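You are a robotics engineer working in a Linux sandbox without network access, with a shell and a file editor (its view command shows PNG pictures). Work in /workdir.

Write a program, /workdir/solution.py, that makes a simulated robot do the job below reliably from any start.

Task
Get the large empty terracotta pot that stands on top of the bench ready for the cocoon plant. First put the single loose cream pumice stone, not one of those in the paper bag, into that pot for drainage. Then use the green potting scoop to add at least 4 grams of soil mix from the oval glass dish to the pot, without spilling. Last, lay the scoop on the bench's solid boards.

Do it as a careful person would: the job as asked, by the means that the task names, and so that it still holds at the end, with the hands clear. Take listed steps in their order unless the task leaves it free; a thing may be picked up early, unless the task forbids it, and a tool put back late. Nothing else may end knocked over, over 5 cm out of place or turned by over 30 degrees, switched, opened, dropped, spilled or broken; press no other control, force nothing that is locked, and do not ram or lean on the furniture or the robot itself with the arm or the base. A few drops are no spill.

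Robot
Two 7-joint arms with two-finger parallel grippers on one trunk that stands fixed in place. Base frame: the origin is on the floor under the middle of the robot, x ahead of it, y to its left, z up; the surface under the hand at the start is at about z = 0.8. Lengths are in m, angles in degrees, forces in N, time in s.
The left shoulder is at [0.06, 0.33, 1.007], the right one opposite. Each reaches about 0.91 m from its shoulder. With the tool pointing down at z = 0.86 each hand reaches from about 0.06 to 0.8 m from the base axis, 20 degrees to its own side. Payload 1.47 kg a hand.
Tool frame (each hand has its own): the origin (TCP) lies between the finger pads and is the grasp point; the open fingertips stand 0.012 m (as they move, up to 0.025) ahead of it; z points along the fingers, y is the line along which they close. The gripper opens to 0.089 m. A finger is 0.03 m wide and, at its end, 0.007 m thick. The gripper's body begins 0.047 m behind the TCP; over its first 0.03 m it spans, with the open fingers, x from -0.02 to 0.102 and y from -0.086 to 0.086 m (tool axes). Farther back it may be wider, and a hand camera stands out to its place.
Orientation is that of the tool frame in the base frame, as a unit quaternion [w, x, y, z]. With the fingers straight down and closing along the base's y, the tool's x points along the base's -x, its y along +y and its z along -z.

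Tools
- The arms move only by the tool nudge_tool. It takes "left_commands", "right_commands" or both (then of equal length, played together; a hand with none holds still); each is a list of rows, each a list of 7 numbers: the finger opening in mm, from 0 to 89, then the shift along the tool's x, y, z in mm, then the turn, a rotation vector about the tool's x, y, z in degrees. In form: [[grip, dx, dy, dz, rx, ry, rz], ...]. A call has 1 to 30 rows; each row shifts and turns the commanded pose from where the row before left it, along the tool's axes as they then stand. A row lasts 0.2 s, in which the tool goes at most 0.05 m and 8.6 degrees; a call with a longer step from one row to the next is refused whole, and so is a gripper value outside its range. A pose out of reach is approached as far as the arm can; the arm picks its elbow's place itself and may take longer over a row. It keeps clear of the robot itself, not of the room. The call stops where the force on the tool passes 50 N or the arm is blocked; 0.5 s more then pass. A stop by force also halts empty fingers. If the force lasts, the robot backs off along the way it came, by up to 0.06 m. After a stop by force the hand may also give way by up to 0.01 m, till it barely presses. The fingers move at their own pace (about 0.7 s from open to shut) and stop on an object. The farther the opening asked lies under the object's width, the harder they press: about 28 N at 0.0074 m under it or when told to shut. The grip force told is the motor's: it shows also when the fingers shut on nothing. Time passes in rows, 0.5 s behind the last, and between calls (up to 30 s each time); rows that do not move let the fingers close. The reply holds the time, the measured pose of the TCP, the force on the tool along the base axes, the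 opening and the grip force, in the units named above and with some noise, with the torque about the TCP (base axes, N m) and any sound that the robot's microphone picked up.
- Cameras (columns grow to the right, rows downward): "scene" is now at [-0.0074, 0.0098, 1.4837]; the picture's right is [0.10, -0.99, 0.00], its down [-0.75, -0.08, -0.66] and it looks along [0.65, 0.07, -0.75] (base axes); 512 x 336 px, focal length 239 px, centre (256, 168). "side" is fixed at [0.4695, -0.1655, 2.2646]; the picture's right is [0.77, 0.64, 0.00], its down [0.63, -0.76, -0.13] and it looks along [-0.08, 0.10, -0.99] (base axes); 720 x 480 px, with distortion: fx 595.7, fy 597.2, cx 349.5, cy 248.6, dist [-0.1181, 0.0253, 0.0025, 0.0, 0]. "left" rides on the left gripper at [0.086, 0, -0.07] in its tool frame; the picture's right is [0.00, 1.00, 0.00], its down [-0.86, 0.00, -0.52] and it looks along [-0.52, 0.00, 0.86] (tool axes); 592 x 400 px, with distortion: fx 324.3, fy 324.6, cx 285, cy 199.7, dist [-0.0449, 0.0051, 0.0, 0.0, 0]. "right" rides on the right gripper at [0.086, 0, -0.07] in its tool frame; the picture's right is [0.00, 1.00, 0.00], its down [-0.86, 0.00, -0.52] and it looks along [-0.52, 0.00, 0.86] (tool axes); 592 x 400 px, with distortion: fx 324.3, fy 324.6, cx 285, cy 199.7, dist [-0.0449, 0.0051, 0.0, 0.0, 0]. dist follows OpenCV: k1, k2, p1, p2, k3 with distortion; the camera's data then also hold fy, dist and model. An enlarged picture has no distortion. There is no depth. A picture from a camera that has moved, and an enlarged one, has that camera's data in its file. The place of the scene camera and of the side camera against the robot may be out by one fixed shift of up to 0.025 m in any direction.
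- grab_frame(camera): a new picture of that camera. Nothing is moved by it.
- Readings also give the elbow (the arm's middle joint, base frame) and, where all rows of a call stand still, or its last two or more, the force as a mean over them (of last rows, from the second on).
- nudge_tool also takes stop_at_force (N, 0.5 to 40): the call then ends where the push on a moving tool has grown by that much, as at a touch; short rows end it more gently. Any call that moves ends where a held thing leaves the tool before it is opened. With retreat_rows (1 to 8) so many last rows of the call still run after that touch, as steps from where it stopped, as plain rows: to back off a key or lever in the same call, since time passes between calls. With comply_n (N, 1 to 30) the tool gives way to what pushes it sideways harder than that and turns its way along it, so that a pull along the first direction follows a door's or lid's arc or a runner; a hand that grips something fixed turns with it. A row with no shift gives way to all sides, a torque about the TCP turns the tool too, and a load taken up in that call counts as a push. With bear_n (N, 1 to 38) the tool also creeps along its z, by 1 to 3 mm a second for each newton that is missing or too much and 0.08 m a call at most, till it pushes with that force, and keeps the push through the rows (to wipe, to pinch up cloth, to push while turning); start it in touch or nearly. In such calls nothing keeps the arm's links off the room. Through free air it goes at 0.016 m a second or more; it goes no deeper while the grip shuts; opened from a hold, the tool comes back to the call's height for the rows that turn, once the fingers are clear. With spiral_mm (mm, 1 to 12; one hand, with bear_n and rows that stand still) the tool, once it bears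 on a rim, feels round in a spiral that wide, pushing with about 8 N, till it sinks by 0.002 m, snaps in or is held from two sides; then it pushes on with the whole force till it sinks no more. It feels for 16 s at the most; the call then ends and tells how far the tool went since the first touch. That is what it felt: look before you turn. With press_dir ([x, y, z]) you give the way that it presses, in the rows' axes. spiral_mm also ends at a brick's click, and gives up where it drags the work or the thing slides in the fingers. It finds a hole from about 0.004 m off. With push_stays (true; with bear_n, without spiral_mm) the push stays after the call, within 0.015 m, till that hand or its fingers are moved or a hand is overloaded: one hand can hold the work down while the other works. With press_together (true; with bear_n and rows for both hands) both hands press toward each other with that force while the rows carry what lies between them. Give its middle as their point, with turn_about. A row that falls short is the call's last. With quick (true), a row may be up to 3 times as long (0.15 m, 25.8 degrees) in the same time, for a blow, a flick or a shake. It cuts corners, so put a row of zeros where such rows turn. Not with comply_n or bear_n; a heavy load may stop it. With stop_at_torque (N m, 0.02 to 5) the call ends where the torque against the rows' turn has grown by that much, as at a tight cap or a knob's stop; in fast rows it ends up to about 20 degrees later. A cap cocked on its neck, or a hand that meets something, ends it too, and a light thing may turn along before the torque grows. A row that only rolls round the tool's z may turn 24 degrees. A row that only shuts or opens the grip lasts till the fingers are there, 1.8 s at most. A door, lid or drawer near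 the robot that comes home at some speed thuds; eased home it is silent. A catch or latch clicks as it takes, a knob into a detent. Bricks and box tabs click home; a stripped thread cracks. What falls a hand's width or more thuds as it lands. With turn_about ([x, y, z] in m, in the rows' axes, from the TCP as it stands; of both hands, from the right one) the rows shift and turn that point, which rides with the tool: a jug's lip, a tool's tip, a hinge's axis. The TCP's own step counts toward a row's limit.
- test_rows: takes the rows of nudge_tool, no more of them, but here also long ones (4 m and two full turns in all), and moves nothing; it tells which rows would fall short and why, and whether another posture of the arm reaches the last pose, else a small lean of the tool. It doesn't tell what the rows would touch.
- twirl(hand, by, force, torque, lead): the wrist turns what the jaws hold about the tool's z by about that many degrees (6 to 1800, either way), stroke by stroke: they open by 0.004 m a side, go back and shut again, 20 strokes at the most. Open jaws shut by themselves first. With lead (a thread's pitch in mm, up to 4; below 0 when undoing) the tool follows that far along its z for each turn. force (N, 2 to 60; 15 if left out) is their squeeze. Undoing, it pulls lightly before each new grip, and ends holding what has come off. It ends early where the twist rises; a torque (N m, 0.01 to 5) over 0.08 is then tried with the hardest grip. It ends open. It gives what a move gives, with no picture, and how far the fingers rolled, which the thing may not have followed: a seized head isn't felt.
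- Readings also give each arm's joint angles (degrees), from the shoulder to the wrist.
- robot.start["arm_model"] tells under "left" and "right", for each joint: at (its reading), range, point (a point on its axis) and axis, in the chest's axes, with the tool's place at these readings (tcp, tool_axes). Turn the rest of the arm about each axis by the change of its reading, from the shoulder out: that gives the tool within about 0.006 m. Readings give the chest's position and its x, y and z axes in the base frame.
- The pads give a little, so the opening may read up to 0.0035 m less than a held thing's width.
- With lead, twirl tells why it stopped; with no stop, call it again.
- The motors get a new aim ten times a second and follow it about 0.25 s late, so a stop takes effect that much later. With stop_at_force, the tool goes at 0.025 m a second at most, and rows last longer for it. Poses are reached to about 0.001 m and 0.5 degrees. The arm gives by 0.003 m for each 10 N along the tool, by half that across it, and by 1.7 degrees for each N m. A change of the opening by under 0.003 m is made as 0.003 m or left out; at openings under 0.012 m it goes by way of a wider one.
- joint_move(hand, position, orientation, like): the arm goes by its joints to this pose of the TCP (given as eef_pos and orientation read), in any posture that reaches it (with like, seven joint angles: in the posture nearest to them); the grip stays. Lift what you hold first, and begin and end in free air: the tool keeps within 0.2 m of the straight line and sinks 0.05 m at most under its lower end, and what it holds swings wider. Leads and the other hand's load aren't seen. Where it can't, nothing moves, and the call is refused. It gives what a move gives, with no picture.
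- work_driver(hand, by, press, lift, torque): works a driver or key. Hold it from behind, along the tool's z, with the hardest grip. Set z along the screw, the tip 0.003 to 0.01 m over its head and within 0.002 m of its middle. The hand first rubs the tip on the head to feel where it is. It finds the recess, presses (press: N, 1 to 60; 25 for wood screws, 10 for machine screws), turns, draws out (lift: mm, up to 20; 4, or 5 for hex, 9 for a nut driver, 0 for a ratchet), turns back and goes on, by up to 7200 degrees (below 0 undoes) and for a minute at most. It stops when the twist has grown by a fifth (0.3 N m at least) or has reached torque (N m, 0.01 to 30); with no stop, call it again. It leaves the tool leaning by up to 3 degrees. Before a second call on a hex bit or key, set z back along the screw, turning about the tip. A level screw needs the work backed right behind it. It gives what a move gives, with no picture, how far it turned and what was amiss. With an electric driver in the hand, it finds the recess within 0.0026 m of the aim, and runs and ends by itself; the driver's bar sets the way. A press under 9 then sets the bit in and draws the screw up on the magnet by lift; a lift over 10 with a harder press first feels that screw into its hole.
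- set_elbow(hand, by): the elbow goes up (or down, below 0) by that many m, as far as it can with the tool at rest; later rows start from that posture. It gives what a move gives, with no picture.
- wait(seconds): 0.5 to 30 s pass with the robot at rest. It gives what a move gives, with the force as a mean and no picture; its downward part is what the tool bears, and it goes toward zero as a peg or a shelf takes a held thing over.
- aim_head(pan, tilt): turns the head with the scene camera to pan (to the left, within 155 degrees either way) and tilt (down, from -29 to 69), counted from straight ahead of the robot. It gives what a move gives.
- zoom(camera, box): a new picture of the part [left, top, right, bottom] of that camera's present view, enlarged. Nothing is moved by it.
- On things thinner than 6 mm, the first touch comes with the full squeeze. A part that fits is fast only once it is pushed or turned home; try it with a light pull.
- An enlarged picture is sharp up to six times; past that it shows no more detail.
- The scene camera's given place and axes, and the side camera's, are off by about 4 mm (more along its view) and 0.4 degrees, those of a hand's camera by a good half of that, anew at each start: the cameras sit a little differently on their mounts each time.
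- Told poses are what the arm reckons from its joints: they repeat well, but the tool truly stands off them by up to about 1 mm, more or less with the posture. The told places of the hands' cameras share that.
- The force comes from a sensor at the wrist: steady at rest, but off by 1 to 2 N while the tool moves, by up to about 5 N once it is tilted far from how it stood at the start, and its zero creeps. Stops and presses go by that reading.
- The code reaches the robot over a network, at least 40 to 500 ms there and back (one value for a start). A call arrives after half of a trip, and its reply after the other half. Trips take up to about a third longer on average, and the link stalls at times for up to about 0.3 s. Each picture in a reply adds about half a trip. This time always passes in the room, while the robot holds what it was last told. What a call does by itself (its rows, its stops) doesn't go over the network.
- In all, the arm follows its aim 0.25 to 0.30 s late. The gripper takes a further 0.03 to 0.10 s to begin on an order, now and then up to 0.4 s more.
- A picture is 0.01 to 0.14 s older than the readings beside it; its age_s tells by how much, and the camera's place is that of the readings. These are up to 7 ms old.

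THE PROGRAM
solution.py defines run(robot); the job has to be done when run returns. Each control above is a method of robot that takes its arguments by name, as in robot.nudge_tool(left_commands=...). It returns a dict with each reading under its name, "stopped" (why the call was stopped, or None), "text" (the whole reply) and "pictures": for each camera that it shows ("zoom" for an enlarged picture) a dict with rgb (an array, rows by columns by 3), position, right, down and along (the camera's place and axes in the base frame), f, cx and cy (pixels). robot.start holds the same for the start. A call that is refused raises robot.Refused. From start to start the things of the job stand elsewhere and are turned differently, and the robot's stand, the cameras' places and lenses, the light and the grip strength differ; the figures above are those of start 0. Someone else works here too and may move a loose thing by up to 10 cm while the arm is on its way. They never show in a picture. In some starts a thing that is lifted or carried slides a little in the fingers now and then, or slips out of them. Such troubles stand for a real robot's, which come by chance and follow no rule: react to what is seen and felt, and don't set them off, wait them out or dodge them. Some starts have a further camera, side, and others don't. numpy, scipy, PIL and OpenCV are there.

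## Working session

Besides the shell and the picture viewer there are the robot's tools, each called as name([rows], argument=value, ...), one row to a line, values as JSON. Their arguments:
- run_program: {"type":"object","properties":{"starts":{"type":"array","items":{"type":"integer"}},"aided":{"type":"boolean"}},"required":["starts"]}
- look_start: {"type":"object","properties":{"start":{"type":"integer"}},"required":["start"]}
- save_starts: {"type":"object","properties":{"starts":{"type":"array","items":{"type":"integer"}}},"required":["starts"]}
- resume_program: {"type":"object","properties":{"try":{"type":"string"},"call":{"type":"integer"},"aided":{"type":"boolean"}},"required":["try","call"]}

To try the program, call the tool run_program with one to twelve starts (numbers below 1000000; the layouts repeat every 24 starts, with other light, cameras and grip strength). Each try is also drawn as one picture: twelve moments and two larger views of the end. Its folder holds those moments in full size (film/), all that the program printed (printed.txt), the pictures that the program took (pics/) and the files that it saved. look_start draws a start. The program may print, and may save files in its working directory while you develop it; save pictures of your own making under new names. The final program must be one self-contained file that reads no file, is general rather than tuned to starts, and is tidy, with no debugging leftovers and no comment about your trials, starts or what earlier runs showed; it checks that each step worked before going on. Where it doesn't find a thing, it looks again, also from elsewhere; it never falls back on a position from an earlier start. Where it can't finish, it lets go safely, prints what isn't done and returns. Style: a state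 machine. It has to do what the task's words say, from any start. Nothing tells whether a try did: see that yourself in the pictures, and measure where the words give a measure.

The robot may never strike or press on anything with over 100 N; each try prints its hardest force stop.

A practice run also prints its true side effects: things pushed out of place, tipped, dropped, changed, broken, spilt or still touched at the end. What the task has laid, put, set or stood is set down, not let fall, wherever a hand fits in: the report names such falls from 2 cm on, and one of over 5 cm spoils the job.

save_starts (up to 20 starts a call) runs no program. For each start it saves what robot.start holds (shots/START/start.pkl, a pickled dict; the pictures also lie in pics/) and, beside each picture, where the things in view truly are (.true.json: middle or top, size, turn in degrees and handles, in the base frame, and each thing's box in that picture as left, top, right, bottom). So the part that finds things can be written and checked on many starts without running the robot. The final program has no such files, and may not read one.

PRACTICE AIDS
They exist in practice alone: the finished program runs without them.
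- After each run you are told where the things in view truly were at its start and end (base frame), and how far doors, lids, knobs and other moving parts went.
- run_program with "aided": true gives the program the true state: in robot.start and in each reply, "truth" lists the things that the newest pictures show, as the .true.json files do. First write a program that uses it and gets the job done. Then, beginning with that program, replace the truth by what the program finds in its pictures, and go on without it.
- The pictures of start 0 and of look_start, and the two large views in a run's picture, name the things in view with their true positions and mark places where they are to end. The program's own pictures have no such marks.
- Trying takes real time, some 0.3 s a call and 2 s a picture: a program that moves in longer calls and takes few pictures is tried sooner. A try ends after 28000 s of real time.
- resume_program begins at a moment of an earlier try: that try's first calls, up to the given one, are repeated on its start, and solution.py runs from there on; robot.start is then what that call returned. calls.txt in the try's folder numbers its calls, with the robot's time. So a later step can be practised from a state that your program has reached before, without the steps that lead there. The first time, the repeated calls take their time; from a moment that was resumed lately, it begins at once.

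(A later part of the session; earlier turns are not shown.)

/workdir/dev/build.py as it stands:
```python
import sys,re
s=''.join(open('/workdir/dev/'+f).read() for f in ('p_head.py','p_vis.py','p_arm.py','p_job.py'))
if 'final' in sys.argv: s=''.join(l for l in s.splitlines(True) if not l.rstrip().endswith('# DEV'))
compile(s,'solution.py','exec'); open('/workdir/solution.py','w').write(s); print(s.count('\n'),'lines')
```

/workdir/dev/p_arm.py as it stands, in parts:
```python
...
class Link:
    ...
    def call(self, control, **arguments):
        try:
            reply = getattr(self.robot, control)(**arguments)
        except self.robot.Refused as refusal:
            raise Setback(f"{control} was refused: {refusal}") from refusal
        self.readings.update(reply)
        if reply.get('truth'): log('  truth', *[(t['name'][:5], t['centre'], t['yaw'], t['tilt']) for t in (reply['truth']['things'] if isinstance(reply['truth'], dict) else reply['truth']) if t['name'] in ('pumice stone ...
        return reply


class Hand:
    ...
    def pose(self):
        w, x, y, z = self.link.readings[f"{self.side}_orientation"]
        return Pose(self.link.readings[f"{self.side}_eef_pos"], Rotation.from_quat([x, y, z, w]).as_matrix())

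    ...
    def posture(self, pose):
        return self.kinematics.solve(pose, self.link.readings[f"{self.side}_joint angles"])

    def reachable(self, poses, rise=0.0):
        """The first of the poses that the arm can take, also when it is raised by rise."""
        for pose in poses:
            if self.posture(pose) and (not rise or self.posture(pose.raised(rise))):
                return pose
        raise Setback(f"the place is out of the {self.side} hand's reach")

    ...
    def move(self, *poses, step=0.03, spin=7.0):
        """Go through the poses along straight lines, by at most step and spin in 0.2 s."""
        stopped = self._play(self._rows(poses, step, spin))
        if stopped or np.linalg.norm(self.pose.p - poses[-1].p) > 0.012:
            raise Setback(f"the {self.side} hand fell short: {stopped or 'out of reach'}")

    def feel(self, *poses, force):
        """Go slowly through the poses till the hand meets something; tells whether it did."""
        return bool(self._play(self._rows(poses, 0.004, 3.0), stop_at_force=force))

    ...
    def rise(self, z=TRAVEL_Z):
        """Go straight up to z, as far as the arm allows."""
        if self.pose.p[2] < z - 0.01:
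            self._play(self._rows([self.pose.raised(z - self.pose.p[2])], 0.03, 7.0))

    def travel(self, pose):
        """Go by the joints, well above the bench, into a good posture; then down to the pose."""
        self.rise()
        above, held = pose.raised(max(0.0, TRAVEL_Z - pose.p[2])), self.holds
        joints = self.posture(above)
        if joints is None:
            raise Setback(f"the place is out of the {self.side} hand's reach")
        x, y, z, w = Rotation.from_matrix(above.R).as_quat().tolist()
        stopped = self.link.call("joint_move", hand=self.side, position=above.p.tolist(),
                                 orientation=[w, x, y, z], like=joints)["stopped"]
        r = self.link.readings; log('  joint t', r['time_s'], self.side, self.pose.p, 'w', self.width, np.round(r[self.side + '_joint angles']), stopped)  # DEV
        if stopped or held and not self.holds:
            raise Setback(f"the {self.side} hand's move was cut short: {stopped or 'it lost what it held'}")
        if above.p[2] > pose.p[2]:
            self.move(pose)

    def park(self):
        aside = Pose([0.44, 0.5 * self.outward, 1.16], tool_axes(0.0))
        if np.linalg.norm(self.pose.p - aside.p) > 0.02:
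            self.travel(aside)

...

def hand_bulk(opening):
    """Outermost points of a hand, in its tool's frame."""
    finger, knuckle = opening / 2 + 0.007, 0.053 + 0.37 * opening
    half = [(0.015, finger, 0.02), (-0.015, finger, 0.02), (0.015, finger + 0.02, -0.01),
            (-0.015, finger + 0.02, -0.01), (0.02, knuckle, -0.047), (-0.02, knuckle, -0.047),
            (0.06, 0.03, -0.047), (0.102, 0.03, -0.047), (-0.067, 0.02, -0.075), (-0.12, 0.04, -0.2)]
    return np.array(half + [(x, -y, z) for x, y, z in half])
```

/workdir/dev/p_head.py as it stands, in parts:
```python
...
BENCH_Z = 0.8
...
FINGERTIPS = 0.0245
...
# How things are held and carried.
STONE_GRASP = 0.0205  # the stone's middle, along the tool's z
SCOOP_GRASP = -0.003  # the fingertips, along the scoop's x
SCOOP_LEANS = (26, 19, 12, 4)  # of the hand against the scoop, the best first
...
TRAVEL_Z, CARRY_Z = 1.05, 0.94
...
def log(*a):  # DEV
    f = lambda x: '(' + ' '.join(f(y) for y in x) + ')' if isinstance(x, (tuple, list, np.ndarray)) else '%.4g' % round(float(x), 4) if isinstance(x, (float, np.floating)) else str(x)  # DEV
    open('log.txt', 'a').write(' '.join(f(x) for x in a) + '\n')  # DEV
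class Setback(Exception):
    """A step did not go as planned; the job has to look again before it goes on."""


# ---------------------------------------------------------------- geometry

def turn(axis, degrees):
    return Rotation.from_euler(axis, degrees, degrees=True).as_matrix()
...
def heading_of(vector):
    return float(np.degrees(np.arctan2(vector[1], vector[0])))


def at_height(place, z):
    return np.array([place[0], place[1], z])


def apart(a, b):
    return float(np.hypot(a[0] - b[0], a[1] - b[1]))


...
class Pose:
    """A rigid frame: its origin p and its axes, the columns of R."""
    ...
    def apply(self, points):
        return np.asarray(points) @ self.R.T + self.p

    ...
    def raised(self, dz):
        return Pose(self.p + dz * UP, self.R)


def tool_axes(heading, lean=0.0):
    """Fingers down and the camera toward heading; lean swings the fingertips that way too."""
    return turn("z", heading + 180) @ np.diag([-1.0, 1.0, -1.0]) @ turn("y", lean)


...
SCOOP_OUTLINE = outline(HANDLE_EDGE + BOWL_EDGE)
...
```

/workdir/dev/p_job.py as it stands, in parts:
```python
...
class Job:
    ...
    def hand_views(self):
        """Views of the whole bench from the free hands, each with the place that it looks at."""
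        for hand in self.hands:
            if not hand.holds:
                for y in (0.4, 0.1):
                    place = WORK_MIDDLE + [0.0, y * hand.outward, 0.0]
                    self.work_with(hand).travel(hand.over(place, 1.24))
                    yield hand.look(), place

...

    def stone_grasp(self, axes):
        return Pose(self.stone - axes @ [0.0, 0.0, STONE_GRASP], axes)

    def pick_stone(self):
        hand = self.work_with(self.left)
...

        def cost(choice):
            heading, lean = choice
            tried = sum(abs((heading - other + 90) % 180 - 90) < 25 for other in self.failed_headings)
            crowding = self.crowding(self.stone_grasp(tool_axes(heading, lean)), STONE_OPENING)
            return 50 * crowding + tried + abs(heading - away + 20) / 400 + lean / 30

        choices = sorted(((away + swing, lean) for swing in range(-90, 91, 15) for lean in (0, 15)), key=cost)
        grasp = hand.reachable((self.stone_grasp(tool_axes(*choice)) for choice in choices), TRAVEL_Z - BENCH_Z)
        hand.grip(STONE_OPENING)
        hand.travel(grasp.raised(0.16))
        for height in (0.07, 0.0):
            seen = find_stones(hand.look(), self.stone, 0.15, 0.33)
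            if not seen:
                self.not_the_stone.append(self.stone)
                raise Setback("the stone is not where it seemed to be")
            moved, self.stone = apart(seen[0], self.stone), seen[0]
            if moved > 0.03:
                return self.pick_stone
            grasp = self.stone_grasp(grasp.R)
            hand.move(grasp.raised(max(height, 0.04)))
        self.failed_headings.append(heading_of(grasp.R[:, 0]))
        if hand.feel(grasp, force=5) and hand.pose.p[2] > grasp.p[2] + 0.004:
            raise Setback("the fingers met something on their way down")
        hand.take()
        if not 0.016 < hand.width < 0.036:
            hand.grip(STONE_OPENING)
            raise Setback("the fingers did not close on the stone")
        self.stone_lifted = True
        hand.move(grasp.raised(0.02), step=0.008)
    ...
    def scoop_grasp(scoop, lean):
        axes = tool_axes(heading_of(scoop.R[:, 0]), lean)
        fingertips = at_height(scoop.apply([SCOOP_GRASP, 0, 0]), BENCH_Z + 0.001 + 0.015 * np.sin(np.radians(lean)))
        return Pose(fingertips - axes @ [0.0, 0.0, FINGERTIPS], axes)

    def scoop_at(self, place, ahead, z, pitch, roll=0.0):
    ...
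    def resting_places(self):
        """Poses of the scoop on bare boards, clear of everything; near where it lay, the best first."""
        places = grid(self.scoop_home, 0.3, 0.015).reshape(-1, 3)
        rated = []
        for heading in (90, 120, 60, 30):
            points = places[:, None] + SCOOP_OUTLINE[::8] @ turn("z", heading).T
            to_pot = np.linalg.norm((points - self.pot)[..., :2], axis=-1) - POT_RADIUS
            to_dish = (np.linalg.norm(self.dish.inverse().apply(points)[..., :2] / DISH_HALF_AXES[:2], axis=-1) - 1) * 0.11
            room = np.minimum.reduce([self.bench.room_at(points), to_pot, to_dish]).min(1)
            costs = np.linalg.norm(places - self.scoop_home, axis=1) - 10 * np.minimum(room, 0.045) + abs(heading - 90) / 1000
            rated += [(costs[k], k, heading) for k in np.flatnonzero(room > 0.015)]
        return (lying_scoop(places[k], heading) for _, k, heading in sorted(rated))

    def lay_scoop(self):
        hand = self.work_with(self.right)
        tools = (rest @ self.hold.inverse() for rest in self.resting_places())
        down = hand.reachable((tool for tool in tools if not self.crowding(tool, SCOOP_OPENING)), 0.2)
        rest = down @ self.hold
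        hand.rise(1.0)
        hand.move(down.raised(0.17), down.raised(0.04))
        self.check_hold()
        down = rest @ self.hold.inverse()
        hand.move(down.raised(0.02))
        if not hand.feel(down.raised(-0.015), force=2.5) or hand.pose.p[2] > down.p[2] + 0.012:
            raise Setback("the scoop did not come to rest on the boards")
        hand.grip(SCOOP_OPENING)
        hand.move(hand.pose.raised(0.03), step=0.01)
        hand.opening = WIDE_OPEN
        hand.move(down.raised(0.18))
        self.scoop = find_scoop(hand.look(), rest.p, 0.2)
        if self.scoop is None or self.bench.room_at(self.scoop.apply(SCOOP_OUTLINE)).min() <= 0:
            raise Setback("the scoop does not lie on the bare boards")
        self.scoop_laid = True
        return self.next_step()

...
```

```bash
cd /workdir/runs; awk '/== lay_scoop 192/{p=1} p' 017_start122/log.txt | cut -c1-150 | sed -n 10,20p; echo; awk '/== pick_scoop 144/{p=1} p' 017_start130/log.txt | grep -vE "^(pot|dish)" | cut -c1-150 | head -48; grep -B3 -A1 '!!' 017_start129/log.txt 017_start122/log.txt| cut -c1-190 | head -12; grep hold 017_start130/log.txt | head -8
```

```text
== survey 204.5
  nudge t 205.9 right (0.344 -0.4805 1.05) w 0.0096 F (-0.2 -0.1 -0.8) (67 25 -125 117 36 110 -153) None
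!! joint_move was refused: it found no way there; nothing moved
== recover 205.9
  nudge t 207.2 left (0.4399 0.5 1.16) w 0.0888 F (-0.3 -0.2 -0.2) (-0 -10 -20 95 -4 94 -21) None
== survey 207.2
!! joint_move was refused: it found no way there; nothing moved
== recover 207.2
  nudge t 208.6 left (0.4399 0.5 1.16) w 0.0888 F (-0.3 -0.2 -0.2) (-0 -10 -20 95 -4 94 -21) None
== survey 208.6
!! joint_move was refused: it found no way there; nothing moved

== pick_scoop 144.3
lean 26 (0 0 0 0)
  nudge t 146.7 right (0.4402 -0.5001 1.16) w 0.0888 F (-0.1 -0.2 0.1) (2 -10 -22 95 -4 94 -20) None
  joint t 148.7 right (0.3966 -0.559 1.05) w 0.0888 (-18 -23 -25 128 17 65 -78) None
  nudge t 149.6 right (0.3955 -0.5587 1.03) w 0.0888 F (0.6 -1.4 0.6) (-18 -23 -25 132 17 62 -79) None
scoop 0.8767 (0.41 -0.558 0.8112) 30
  nudge t 151.8 right (0.3982 -0.5668 0.8995) w 0.0336 F (-0.3 -1.4 0.5) (-13 -10 -32 142 29 44 -97) None
scoop 0.871 (0.4098 -0.5586 0.8112) 30
  nudge t 153.2 right (0.397 -0.5662 0.8594) w 0.0336 F (0.5 -1.7 0.3) (-11 -5 -33 144 37 39 -104) None
  nudge t 155.8 right (0.3984 -0.5659 0.8287) w 0.0336 F (0.3 -1.2 0.7) (-11 1 -33 144 46 37 -112) stopped in row 10 (right hand): the force on the to
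  nudge t 156.7 right (0.3983 -0.5662 0.8308) w 0.0336 F (0.5 -0.9 0.4) (-11 1 -33 144 45 37 -111) None
  nudge t 157.9 right (0.3982 -0.5662 0.8308) w 0 F (0.7 -1.4 0.6) (-11 1 -33 144 46 37 -112) None
!! the right hand lost what it held
== recover 157.9
  nudge t 158.7 left (0.4401 0.4999 1.16) w 0.0888 F (0.1 0.1 -0.2) (3 -10 -24 95 -4 94 -20) None
  nudge t 160.3 right (0.3979 -0.5664 0.9802) w 0 F (0.3 -1.2 0.7) (-16 -19 -29 136 20 55 -86) None
  nudge t 161.8 right (0.3984 -0.5669 0.9798) w 0.0888 F (0.4 -1.4 0.3) (-16 -18 -29 136 20 55 -86) None
== survey 161.8
  nudge t 163 right (0.3988 -0.5667 1.05) w 0.0888 F (0.7 -1.4 0.4) (-16 -22 -27 127 17 65 -80) None
  joint t 165 right (0.4396 -0.4998 1.16) w 0.0888 (-11 -10 -12 95 -2 94 -22) None
scoop 0.8672 (0.432 -0.596 0.8112) 15
== pick_scoop 165
lean 26 (0 0 0 0)
  nudge t 167.3 right (0.4395 -0.4997 1.16) w 0.0888 F (0.3 -0.4 -0.3) (-11 -10 -12 95 -2 94 -22) None
  joint t 169 right (0.4183 -0.5998 1.05) w 0.0888 (-24 -18 -21 126 19 58 -68) None
  nudge t 169.8 right (0.4187 -0.599 1.029) w 0.0888 F (0.4 -1.2 0.8) (-24 -17 -21 129 20 55 -69) None
scoop 0.8638 (0.432 -0.604 0.8112) 20
  nudge t 171.9 right (0.4191 -0.6092 0.8998) w 0.0336 F (0.4 -1.5 0.3) (-20 -4 -26 137 35 40 -90) None
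scoop 0.8518 (0.432 -0.6041 0.8112) 20
  nudge t 173.3 right (0.4205 -0.608 0.859) w 0.0336 F (0.4 -1.3 0.6) (-19 2 -26 139 44 35 -98) None
  nudge t 176 right (0.422 -0.607 0.8286) w 0.0336 F (0.4 -1.4 1) (-19 7 -24 138 52 33 -104) stopped in row 10 (right hand): the force on the tool cha
  nudge t 176.8 right (0.4218 -0.6071 0.8309) w 0.0336 F (0.3 -1.5 0.3) (-19 6 -24 139 51 33 -104) None
  nudge t 178.1 right (0.4218 -0.607 0.8308) w 0.0097 F (0.5 -1.3 0.5) (-19 6 -24 139 51 33 -104) None
hold 1 (0.0032 0.0009 0.0251) 29.76 -0.0301 load 0
  nudge t 179.5 right (0.4218 -0.6072 0.8507) w 0.0097 F (0.6 -1.3 0.5) (-19 3 -25 139 46 34 -100) None
  nudge t 181.5 right (0.4212 -0.6072 1.05) w 0.0097 F (1 -1.2 0.5) (-22 -16 -23 124 20 60 -71) None
== lay_scoop 181.5
  nudge t 185.5 right (0.4327 -0.6206 0.8701) w 0.0097 F (2.4 -1.9 0.4) (-28 29 -26 98 32 87 -154) None
hold 0.9579 (0.0022 -0.0005 0.0259) 30.4 -0.3454 load 0
  nudge t 186.6 right (0.4349 -0.6207 0.851) w 0.0097 F (2.6 -2.1 0.2) (-28 32 -25 97 33 86 -154) None
  nudge t 188.6 right (0.4348 -0.6201 0.8309) w 0.0097 F (2.2 -2.1 0.6) (-27 34 -26 98 34 84 -156) stopped in row 7 (right hand): the force on the too
  nudge t 189.6 right (0.4347 -0.62 0.8308) w 0.0344 F (2.2 -1.7 0) (-27 34 -26 98 34 84 -156) None
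  nudge t 190.8 right (0.4349 -0.6195 0.8607) w 0.0344 F (2.4 -1.4 0.1) (-27 31 -26 97 33 87 -154) None
  nudge t 192.6 right (0.433 -0.6206 1.011) w 0.0888 F (2.3 -1.2 0.3) (-29 23 -26 84 30 105 -146) None
scoop 0.937 (0.4361 -0.6056 0.8112) 90
== check_job 192.6
  nudge t 194 right (0.4334 -0.6208 1.05) w 0.0888 F (2.5 -1.3 -0.2) (-31 23 -26 78 30 111 -143) None
  joint t 197.2 right (0.4399 -0.5001 1.16) w 0.0888 (-10 -10 -12 95 -2 94 -22) None
017_start129/log.txt-  nudge t 22.6 left (0.5347 0.1814 0.8716) w 0.0547 F (0.2 0.1 -0.2) (14 12 3 119 -1 49 -59) None
017_start129/log.txt-  nudge t 25.4 left (0.5348 0.1816 0.8322) w 0.0547 F (-0.2 0.1 0) (14 16 3 120 -1 44 -58) None
017_start129/log.txt-  nudge t 26.6 left (0.5375 0.1789 0.844) w 0.0019 F (-4.8 -0.6 18.8) (14 15 4 120 -1 44 -58) None
017_start129/log.txt:!! the left hand lost what it held
017_start129/log.txt-== recover 26.6
--
017_start122/log.txt-  nudge t 27.3 left (0.3456 0.2734 0.8311) w 0.0548 F (-0.2 0.2 0) (9 -21 3 163 2 38 -15) None
017_start122/log.txt-  nudge t 28.8 left (0.3456 0.2736 0.8323) w 0.0264 F (-1.1 0.6 2) (9 -22 3 163 2 39 -15) None
017_start122/log.txt-  nudge t 30.2 left (0.3454 0.2732 0.8505) w 0 F (-0.1 0.1 -0.2) (9 -25 3 162 2 43 -15) stopped in row 3 (left hand): the held thing left the tool; the commanded pose is
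017_start122/log.txt:!! the left hand lost what it held
017_start122/log.txt-== recover 30.2
--
hold 1 (0.0066 -0.0003 0.0172) 22.19 0.7033 load 0
hold 0.9953 (-0.0006 -0.0007 0.0154) 24.26 0.8474 load 0
hold 0.8037 (-0.0009 -0.0005 0.0142) 22.46 0.0309 load 11.72
hold 0.8785 (-0.0006 -0.0005 0.0144) 25.25 -0.1139 load 13.26
hold 0.9065 (-0.0002 -0.0006 0.0154) 24.33 -1.025 load 13.74
hold 0.9766 (-0.0029 -0.0006 0.0162) 25.31 -0.9679 load 0
hold 1 (-0.0025 -0.0001 0.0135) 25.11 -0.4707 load 0
hold 1 (-0.0072 0.0002 0.014) 33.07 -0.3725 load 0
```

View /workdir/runs/017_start130/film.png

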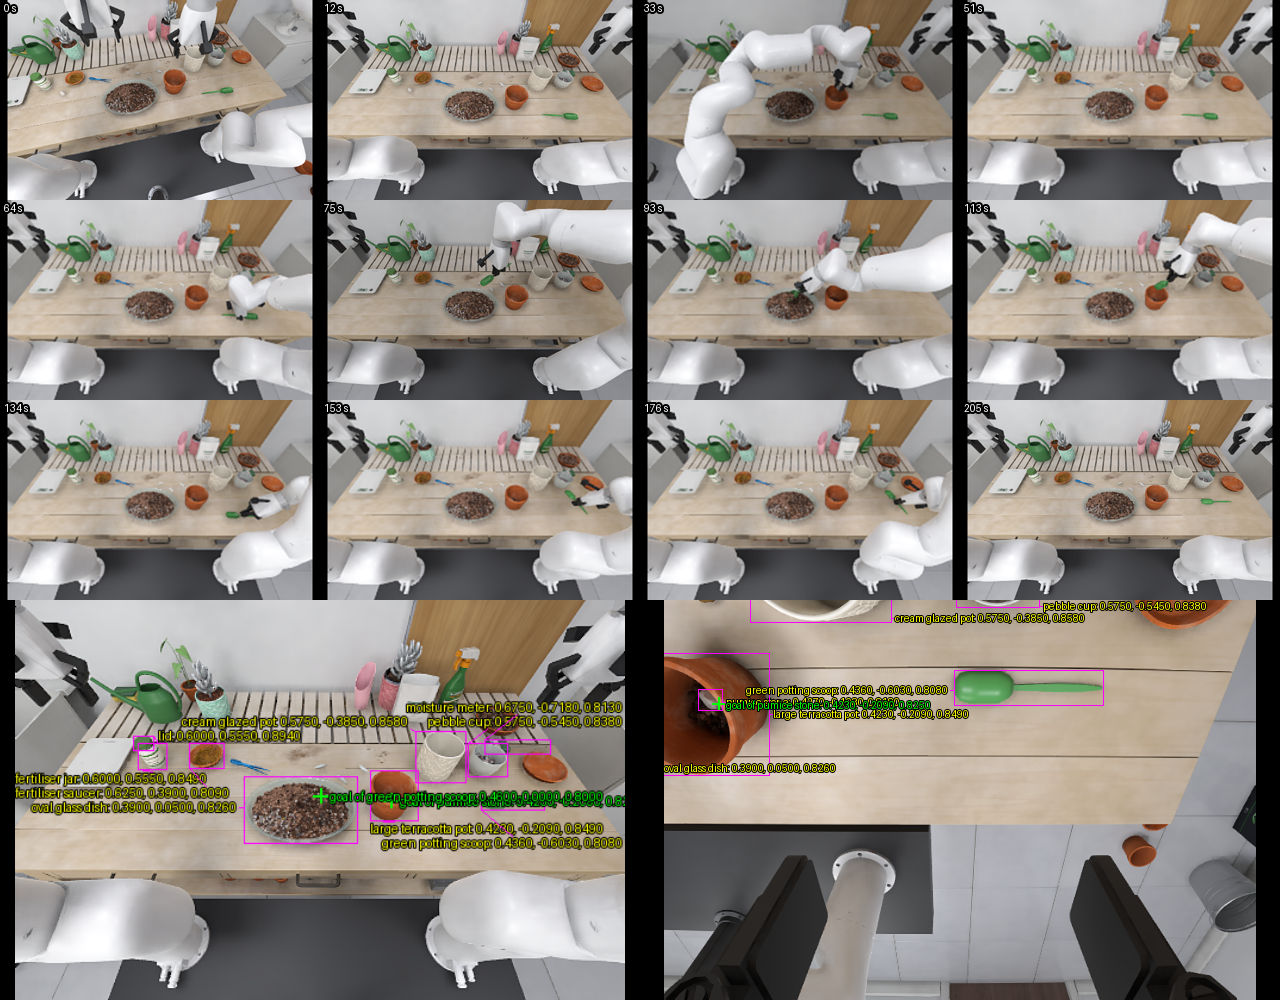

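```bash
cd /workdir/runs; for s in 120 121 122 123 124 125 126 127 128 129 130 131; do echo -n "$s: "; grep ^hold 017_start$s/log.txt | tr -d '()' | awk '{printf "%.0f/%.0f/%.0f ", $3*1000,$5*1000,$6} END{print ""}'; done; for s in 120 121 122 123 124 125 126 127 128 129 130 131; do echo -n "$s: "; awk '/== pick_stone/{p=1} /== check_stone/{p=0} p' 017_start$s/log.txt | grep " left" | tr -d '()' | awk '$9<0.04 {printf "z%.4f w%.4f F%s | ", $7,$9,$13} END{print ""}' | cut -c1-210; done; ls 017_start129/pics | head -30
```

```text
120: 5/21/23 5/22/23 4/21/23 5/20/23 5/21/23 5/21/23 6/21/23 6/21/24 6/22/25 6/21/23 
121: 6/18/23 3/18/23 -2/15/28 -2/16/26 -7/14/30 -8/13/32 -8/14/31 
122: 9/16/22 8/16/22 7/15/22 7/15/22 10/14/24 10/16/25 10/15/24 10/14/27 10/16/30 
123: 5/22/21 6/23/22 6/21/23 6/21/23 7/21/24 3/20/23 -6/17/25 
124: 7/19/24 4/18/25 4/16/26 4/16/27 5/16/27 5/19/27 0/17/26 
125: 3/13/-0 2/14/-1 3/12/-2 2/12/-1 2/13/0 2/15/-1 2/14/-0 
126: 6/22/24 -2/20/26 -3/20/26 -10/16/29 -9/16/30 -14/12/33 -15/13/33 -17/12/36 -17/15/36 -18/13/35 
127: 7/18/23 7/18/24 8/15/27 9/14/28 10/15/27 9/16/28 8/18/26 8/18/26 8/18/27 
128: 6/21/24 7/21/24 6/21/23 8/21/24 7/23/24 6/23/24 7/23/24 
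129: 5/18/15 6/20/14 6/19/14 6/19/15 7/19/15 6/20/15 7/20/15 
130: 7/17/22 -1/15/24 -1/14/22 -1/14/25 -0/15/24 -3/16/25 -2/14/25 -7/14/33 3/25/30 2/26/30 
131: 6/21/25 7/22/23 5/22/22 6/22/22 6/23/23 4/24/24 6/24/24 
120: z0.8318 w0.0229 F0.1 | z0.8523 w0.0229 F-0.2 | z0.9604 w0.0229 F-0.5 | z0.9658 w0.0229 F-0.4 | z0.9339 w0.0229 F0.1 | z0.8636 w0.0229 F-0.1 | z0.8640 w0.0296 F0.2 | z0.9642 w0.0296 F0.1 | 
121: z0.8313 w0.0288 F0.1 | z0.8515 w0.0288 F-0.1 | z0.9613 w0.0288 F-0.3 | z0.9661 w0.0288 F-0.1 | z0.9340 w0.0288 F0.2 | z0.8635 w0.0288 F-0.2 | z0.8637 w0.0355 F0.4 | z0.9632 w0.0355 F-0.5 | 
122: z0.8323 w0.0264 F2 | z0.8505 w0.0000 F-0.2 | z0.0000 w0.0000 F | z0.9800 w0.0000 F-0.3 | z0.8311 w0.0232 F0.2 | z0.8519 w0.0232 F-0.3 | z0.9618 w0.0232 F-0.3 | z0.9635 w0.0232 F-0.1 | z0.9332 w0.0232 F0.2 | z0.
123: z0.8314 w0.0281 F0.1 | z0.8520 w0.0281 F-0.6 | z0.9609 w0.0281 F-0.6 | z0.9614 w0.0232 F-0.4 | z0.9336 w0.0232 F-0.1 | z0.8633 w0.0232 F0 | z0.8633 w0.0301 F0.1 | z0.9646 w0.0301 F0.1 | 
124: z0.8313 w0.0231 F0.3 | z0.8520 w0.0231 F-0.2 | z0.9613 w0.0231 F-0.1 | z0.9603 w0.0231 F-0.3 | z0.9348 w0.0231 F-0.2 | z0.8644 w0.0231 F-0.1 | z0.8642 w0.0296 F0 | z0.9645 w0.0296 F-0.2 | 
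125: z0.8315 w0.0228 F0.1 | z0.8514 w0.0228 F-0.4 | z0.9609 w0.0228 F-0.6 | z0.9668 w0.0228 F-0.3 | z0.9338 w0.0228 F-0.6 | z0.8635 w0.0228 F-0.3 | z0.8636 w0.0297 F-0.5 | z0.9639 w0.0297 F-0.4 | 
126: z0.8342 w0.0264 F4.9 | z0.8496 w0.0256 F-0.3 | z0.9610 w0.0256 F-0.6 | z0.9633 w0.0252 F-0.1 | z0.9334 w0.0252 F-0.1 | z0.8640 w0.0252 F0.2 | z0.8641 w0.0319 F0.4 | z0.9631 w0.0319 F0.2 | 
127: z0.8320 w0.0231 F1.8 | z0.8510 w0.0231 F-0.4 | z0.9618 w0.0231 F0.2 | z0.9636 w0.0231 F-0.3 | z0.9342 w0.0231 F-0.4 | z0.8643 w0.0231 F-0.3 | z0.8647 w0.0299 F-0.4 | z0.9630 w0.0299 F-0.3 | 
128: z0.8305 w0.0230 F0.1 | z0.8516 w0.0230 F-0.2 | z0.9602 w0.0230 F-0.2 | z0.9633 w0.0230 F0.2 | z0.9334 w0.0230 F0.1 | z0.8635 w0.0230 F0.1 | z0.8637 w0.0300 F0.3 | z0.9642 w0.0300 F0 | 
129: z0.8440 w0.0019 F18.8 | z0.0000 w0.0000 F | z0.9070 w0.0000 F-0.6 | z0.8318 w0.0301 F0 | z0.8520 w0.0301 F-0.3 | z0.9616 w0.0301 F-0.5 | z0.9611 w0.0248 F-0.3 | z0.9350 w0.0248 F-0.4 | z0.8635 w0.0248 F-0.4 | z
130: z0.8296 w0.0276 F0 | z0.8507 w0.0276 F-0.5 | z0.9609 w0.0276 F-0.3 | z0.9660 w0.0276 F-0.5 | z0.9344 w0.0276 F0.1 | z0.8638 w0.0276 F-0.4 | z0.8638 w0.0344 F-0.4 | z0.9646 w0.0344 F-0.1 | 
131: z0.8313 w0.0276 F-0.1 | z0.8518 w0.0276 F-0.3 | z0.9615 w0.0276 F-0.2 | z0.9629 w0.0276 F0.1 | z0.9343 w0.0276 F-0.1 | z0.8639 w0.0276 F0 | z0.8639 w0.0344 F0.1 | z0.9633 w0.0344 F-0.3 | 
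000_left.json
000_left.png
000_right.json
000_right.png
000_scene.json
000_scene.png
000_side.json
000_side.png
005_scene.json
005_scene.png
007_right.json
007_right.png
009_scene.json
009_scene.png
010_zoom.json
010_zoom.png
015_left.json
015_left.png
017_left.json
017_left.png
028_scene.json
028_scene.png
029_zoom.json
029_zoom.png
034_left.json
034_left.png
036_left.json
036_left.png
045_left.json
045_left.png
```

```bash
cd /workdir/runs; python - <<'E'
import cv2,numpy as np
ims=[]
for f in ['017_start129/pics/017_left.png','017_start129/pics/036_left.png','017_start122/pics/017_left.png','017_start126/pics/017_left.png']:
    im=cv2.imread(f)
    if im is None: print('none',f); continue
    ims.append(cv2.resize(im[130:290,205:365],None,fx=2,fy=2,interpolation=cv2.INTER_CUBIC))
cv2.imwrite('/tmp/m.png',np.hstack(ims))
E
```

```text
none 017_start122/pics/017_left.png
none 017_start126/pics/017_left.png[ WARN:0@0.030] global loadsave.cpp:275 findDecoder imread_('017_start122/pics/017_left.png'): can't open/read file: check file path/integrity
[ WARN:0@0.030] global loadsave.cpp:275 findDecoder imread_('017_start126/pics/017_left.png'): can't open/read file: check file path/integrity
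```

View /tmp/m.png

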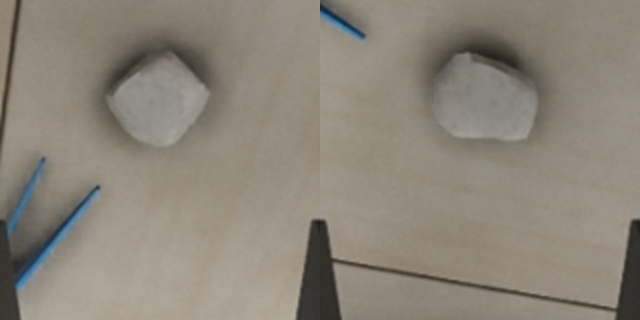

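```bash
cd /workdir/dev; python - <<'E'
h=open('p_head.py').read()
h=h.replace("STONE_GRASP = 0.0205  # the stone's middle, along the tool's z\n","")
open('p_head.py','w').write(h)
j=open('p_job.py').read()
j=j.replace('''    def stone_grasp(self, axes):
        return Pose(self.stone - axes @ [0.0, 0.0, STONE_GRASP], axes)

''','')
j=j.replace('''self.stone_grasp(tool_axes(heading, lean))''','''grasp_off_bench(self.stone, heading, lean)''')
j=j.replace('''        grasp = hand.reachable((self.stone_grasp(tool_axes(*choice)) for choice in choices), TRAVEL_Z - BENCH_Z)
''','''        grasp = hand.reachable((grasp_off_bench(self.stone, *choice) for choice in choices), TRAVEL_Z - BENCH_Z)
''')
j=j.replace('''        for height in (0.07, 0.0):
            seen = find_stones''','''        for height in (0.075, 0.04):
            seen = find_stones''')
j=j.replace('''            moved, self.stone = apart(seen[0], self.stone), seen[0]
            if moved > 0.03:
                return self.pick_stone
            grasp = self.stone_grasp(grasp.R)
            hand.move(grasp.raised(max(height, 0.04)))
''','''            shift, self.stone = seen[0] - self.stone, seen[0]
            if np.linalg.norm(shift) > 0.03:
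                return self.pick_stone
            grasp = Pose(grasp.p + shift, grasp.R)
            hand.move(grasp.raised(height))
''')
j=j.replace('''        axes = tool_axes(heading_of(scoop.R[:, 0]), lean)
        fingertips = at_height(scoop.apply([SCOOP_GRASP, 0, 0]), BENCH_Z + 0.001 + 0.015 * np.sin(np.radians(lean)))
        return Pose(fingertips - axes @ [0.0, 0.0, FINGERTIPS], axes)
''','''        return grasp_off_bench(scoop.apply([SCOOP_GRASP, 0, 0]), heading_of(scoop.R[:, 0]), lean)
''')
j=j.replace("for heading in (90, 120, 60, 30):","for heading in (60, 90, 30, 120):").replace("abs(heading - 90) / 1000","abs(heading - 60) / 1000")
j=j.replace('''        if not hand.feel(down.raised(-0.015), force=2.5) or hand.pose.p[2] > down.p[2] + 0.012:
''','''        highest = max(down.p[2], hand.taken_at.p[2]) + 0.014
        if not hand.feel(down.raised(-0.015), force=2.5) or hand.pose.p[2] > highest:
''')
j=j.replace("        hand.move(down.raised(0.02))\n","        hand.move(down.raised(0.025))\n")
j=j.replace('''        for hand in self.hands:
            hand.rise(0.98)
            if not hand.holds:''','''        if self.right.holds:
            lowest = (self.right.pose @ self.hold).apply(SCOOP_OUTLINE)[:, 2].min()
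            self.right.rise(self.right.pose.p[2] + CARRY_Z - lowest)
        for hand in self.hands:
            hand.rise(0.96)
            if not hand.holds:''')
open('p_job.py','w').write(j)
a=open('p_arm.py').read()
old=a[a.index('    def travel(self'):a.index('    def park(self')]
a=a.replace(old,'''    def _swing(self, pose, joints):
        held = self.holds
        x, y, z, w = Rotation.from_matrix(pose.R).as_quat().tolist()
        reply = self.link.call("joint_move", hand=self.side, position=pose.p.tolist(), orientation=[w, x, y, z],
                               like=joints)
        r = self.link.readings; log('  joint t', r['time_s'], self.side, self.pose.p, 'w', self.width, np.round(r[self.side + '_joint angles']), reply['stopped'])  # DEV
        if reply["stopped"] or held and not self.holds:
            raise Setback(f"the {self.side} hand's move was cut short: {reply['stopped'] or 'it lost what it held'}")

    def travel(self, pose):
        """Go by the joints, well above the bench, into a good posture; then down to the pose."""
        self.rise()
        above = pose.raised(max(0.0, TRAVEL_Z - pose.p[2]))
        joints = self.posture(above)
        if joints is None:
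            raise Setback(f"the place is out of the {self.side} hand's reach")
        try:
            self._swing(above, joints)
        except Refusal:
            log('!! refused')  # DEV
            self.link.call("set_elbow", hand=self.side, by=0.2)
            self.move(above)
        if above.p[2] > pose.p[2]:
            self.move(pose)

''')
a=a.replace('raise Setback(f"{control} was refused','raise Refusal(f"{control} was refused')
a=a.replace('''def hand_bulk(''','''def grasp_off_bench(place, heading, lean):
    """The tool's pose that has the shut fingers' tips at a place, all but touching the bench."""
    axes = tool_axes(heading, lean)
    fingertips = at_height(place, BENCH_Z + 0.002 + 0.015 * np.sin(np.radians(lean)))
    return Pose(fingertips - axes @ [0.0, 0.0, FINGERTIPS], axes)


def hand_bulk(''')
open('p_arm.py','w').write(a)
h=open('p_head.py').read()
h=h.replace('''before it goes on."""
''','''before it goes on."""


class Refusal(Setback):
    """The robot refused a call, and nothing has moved."""
''')
open('p_head.py','w').write(h)
E
python build.py
```

```text
1088 lines
```

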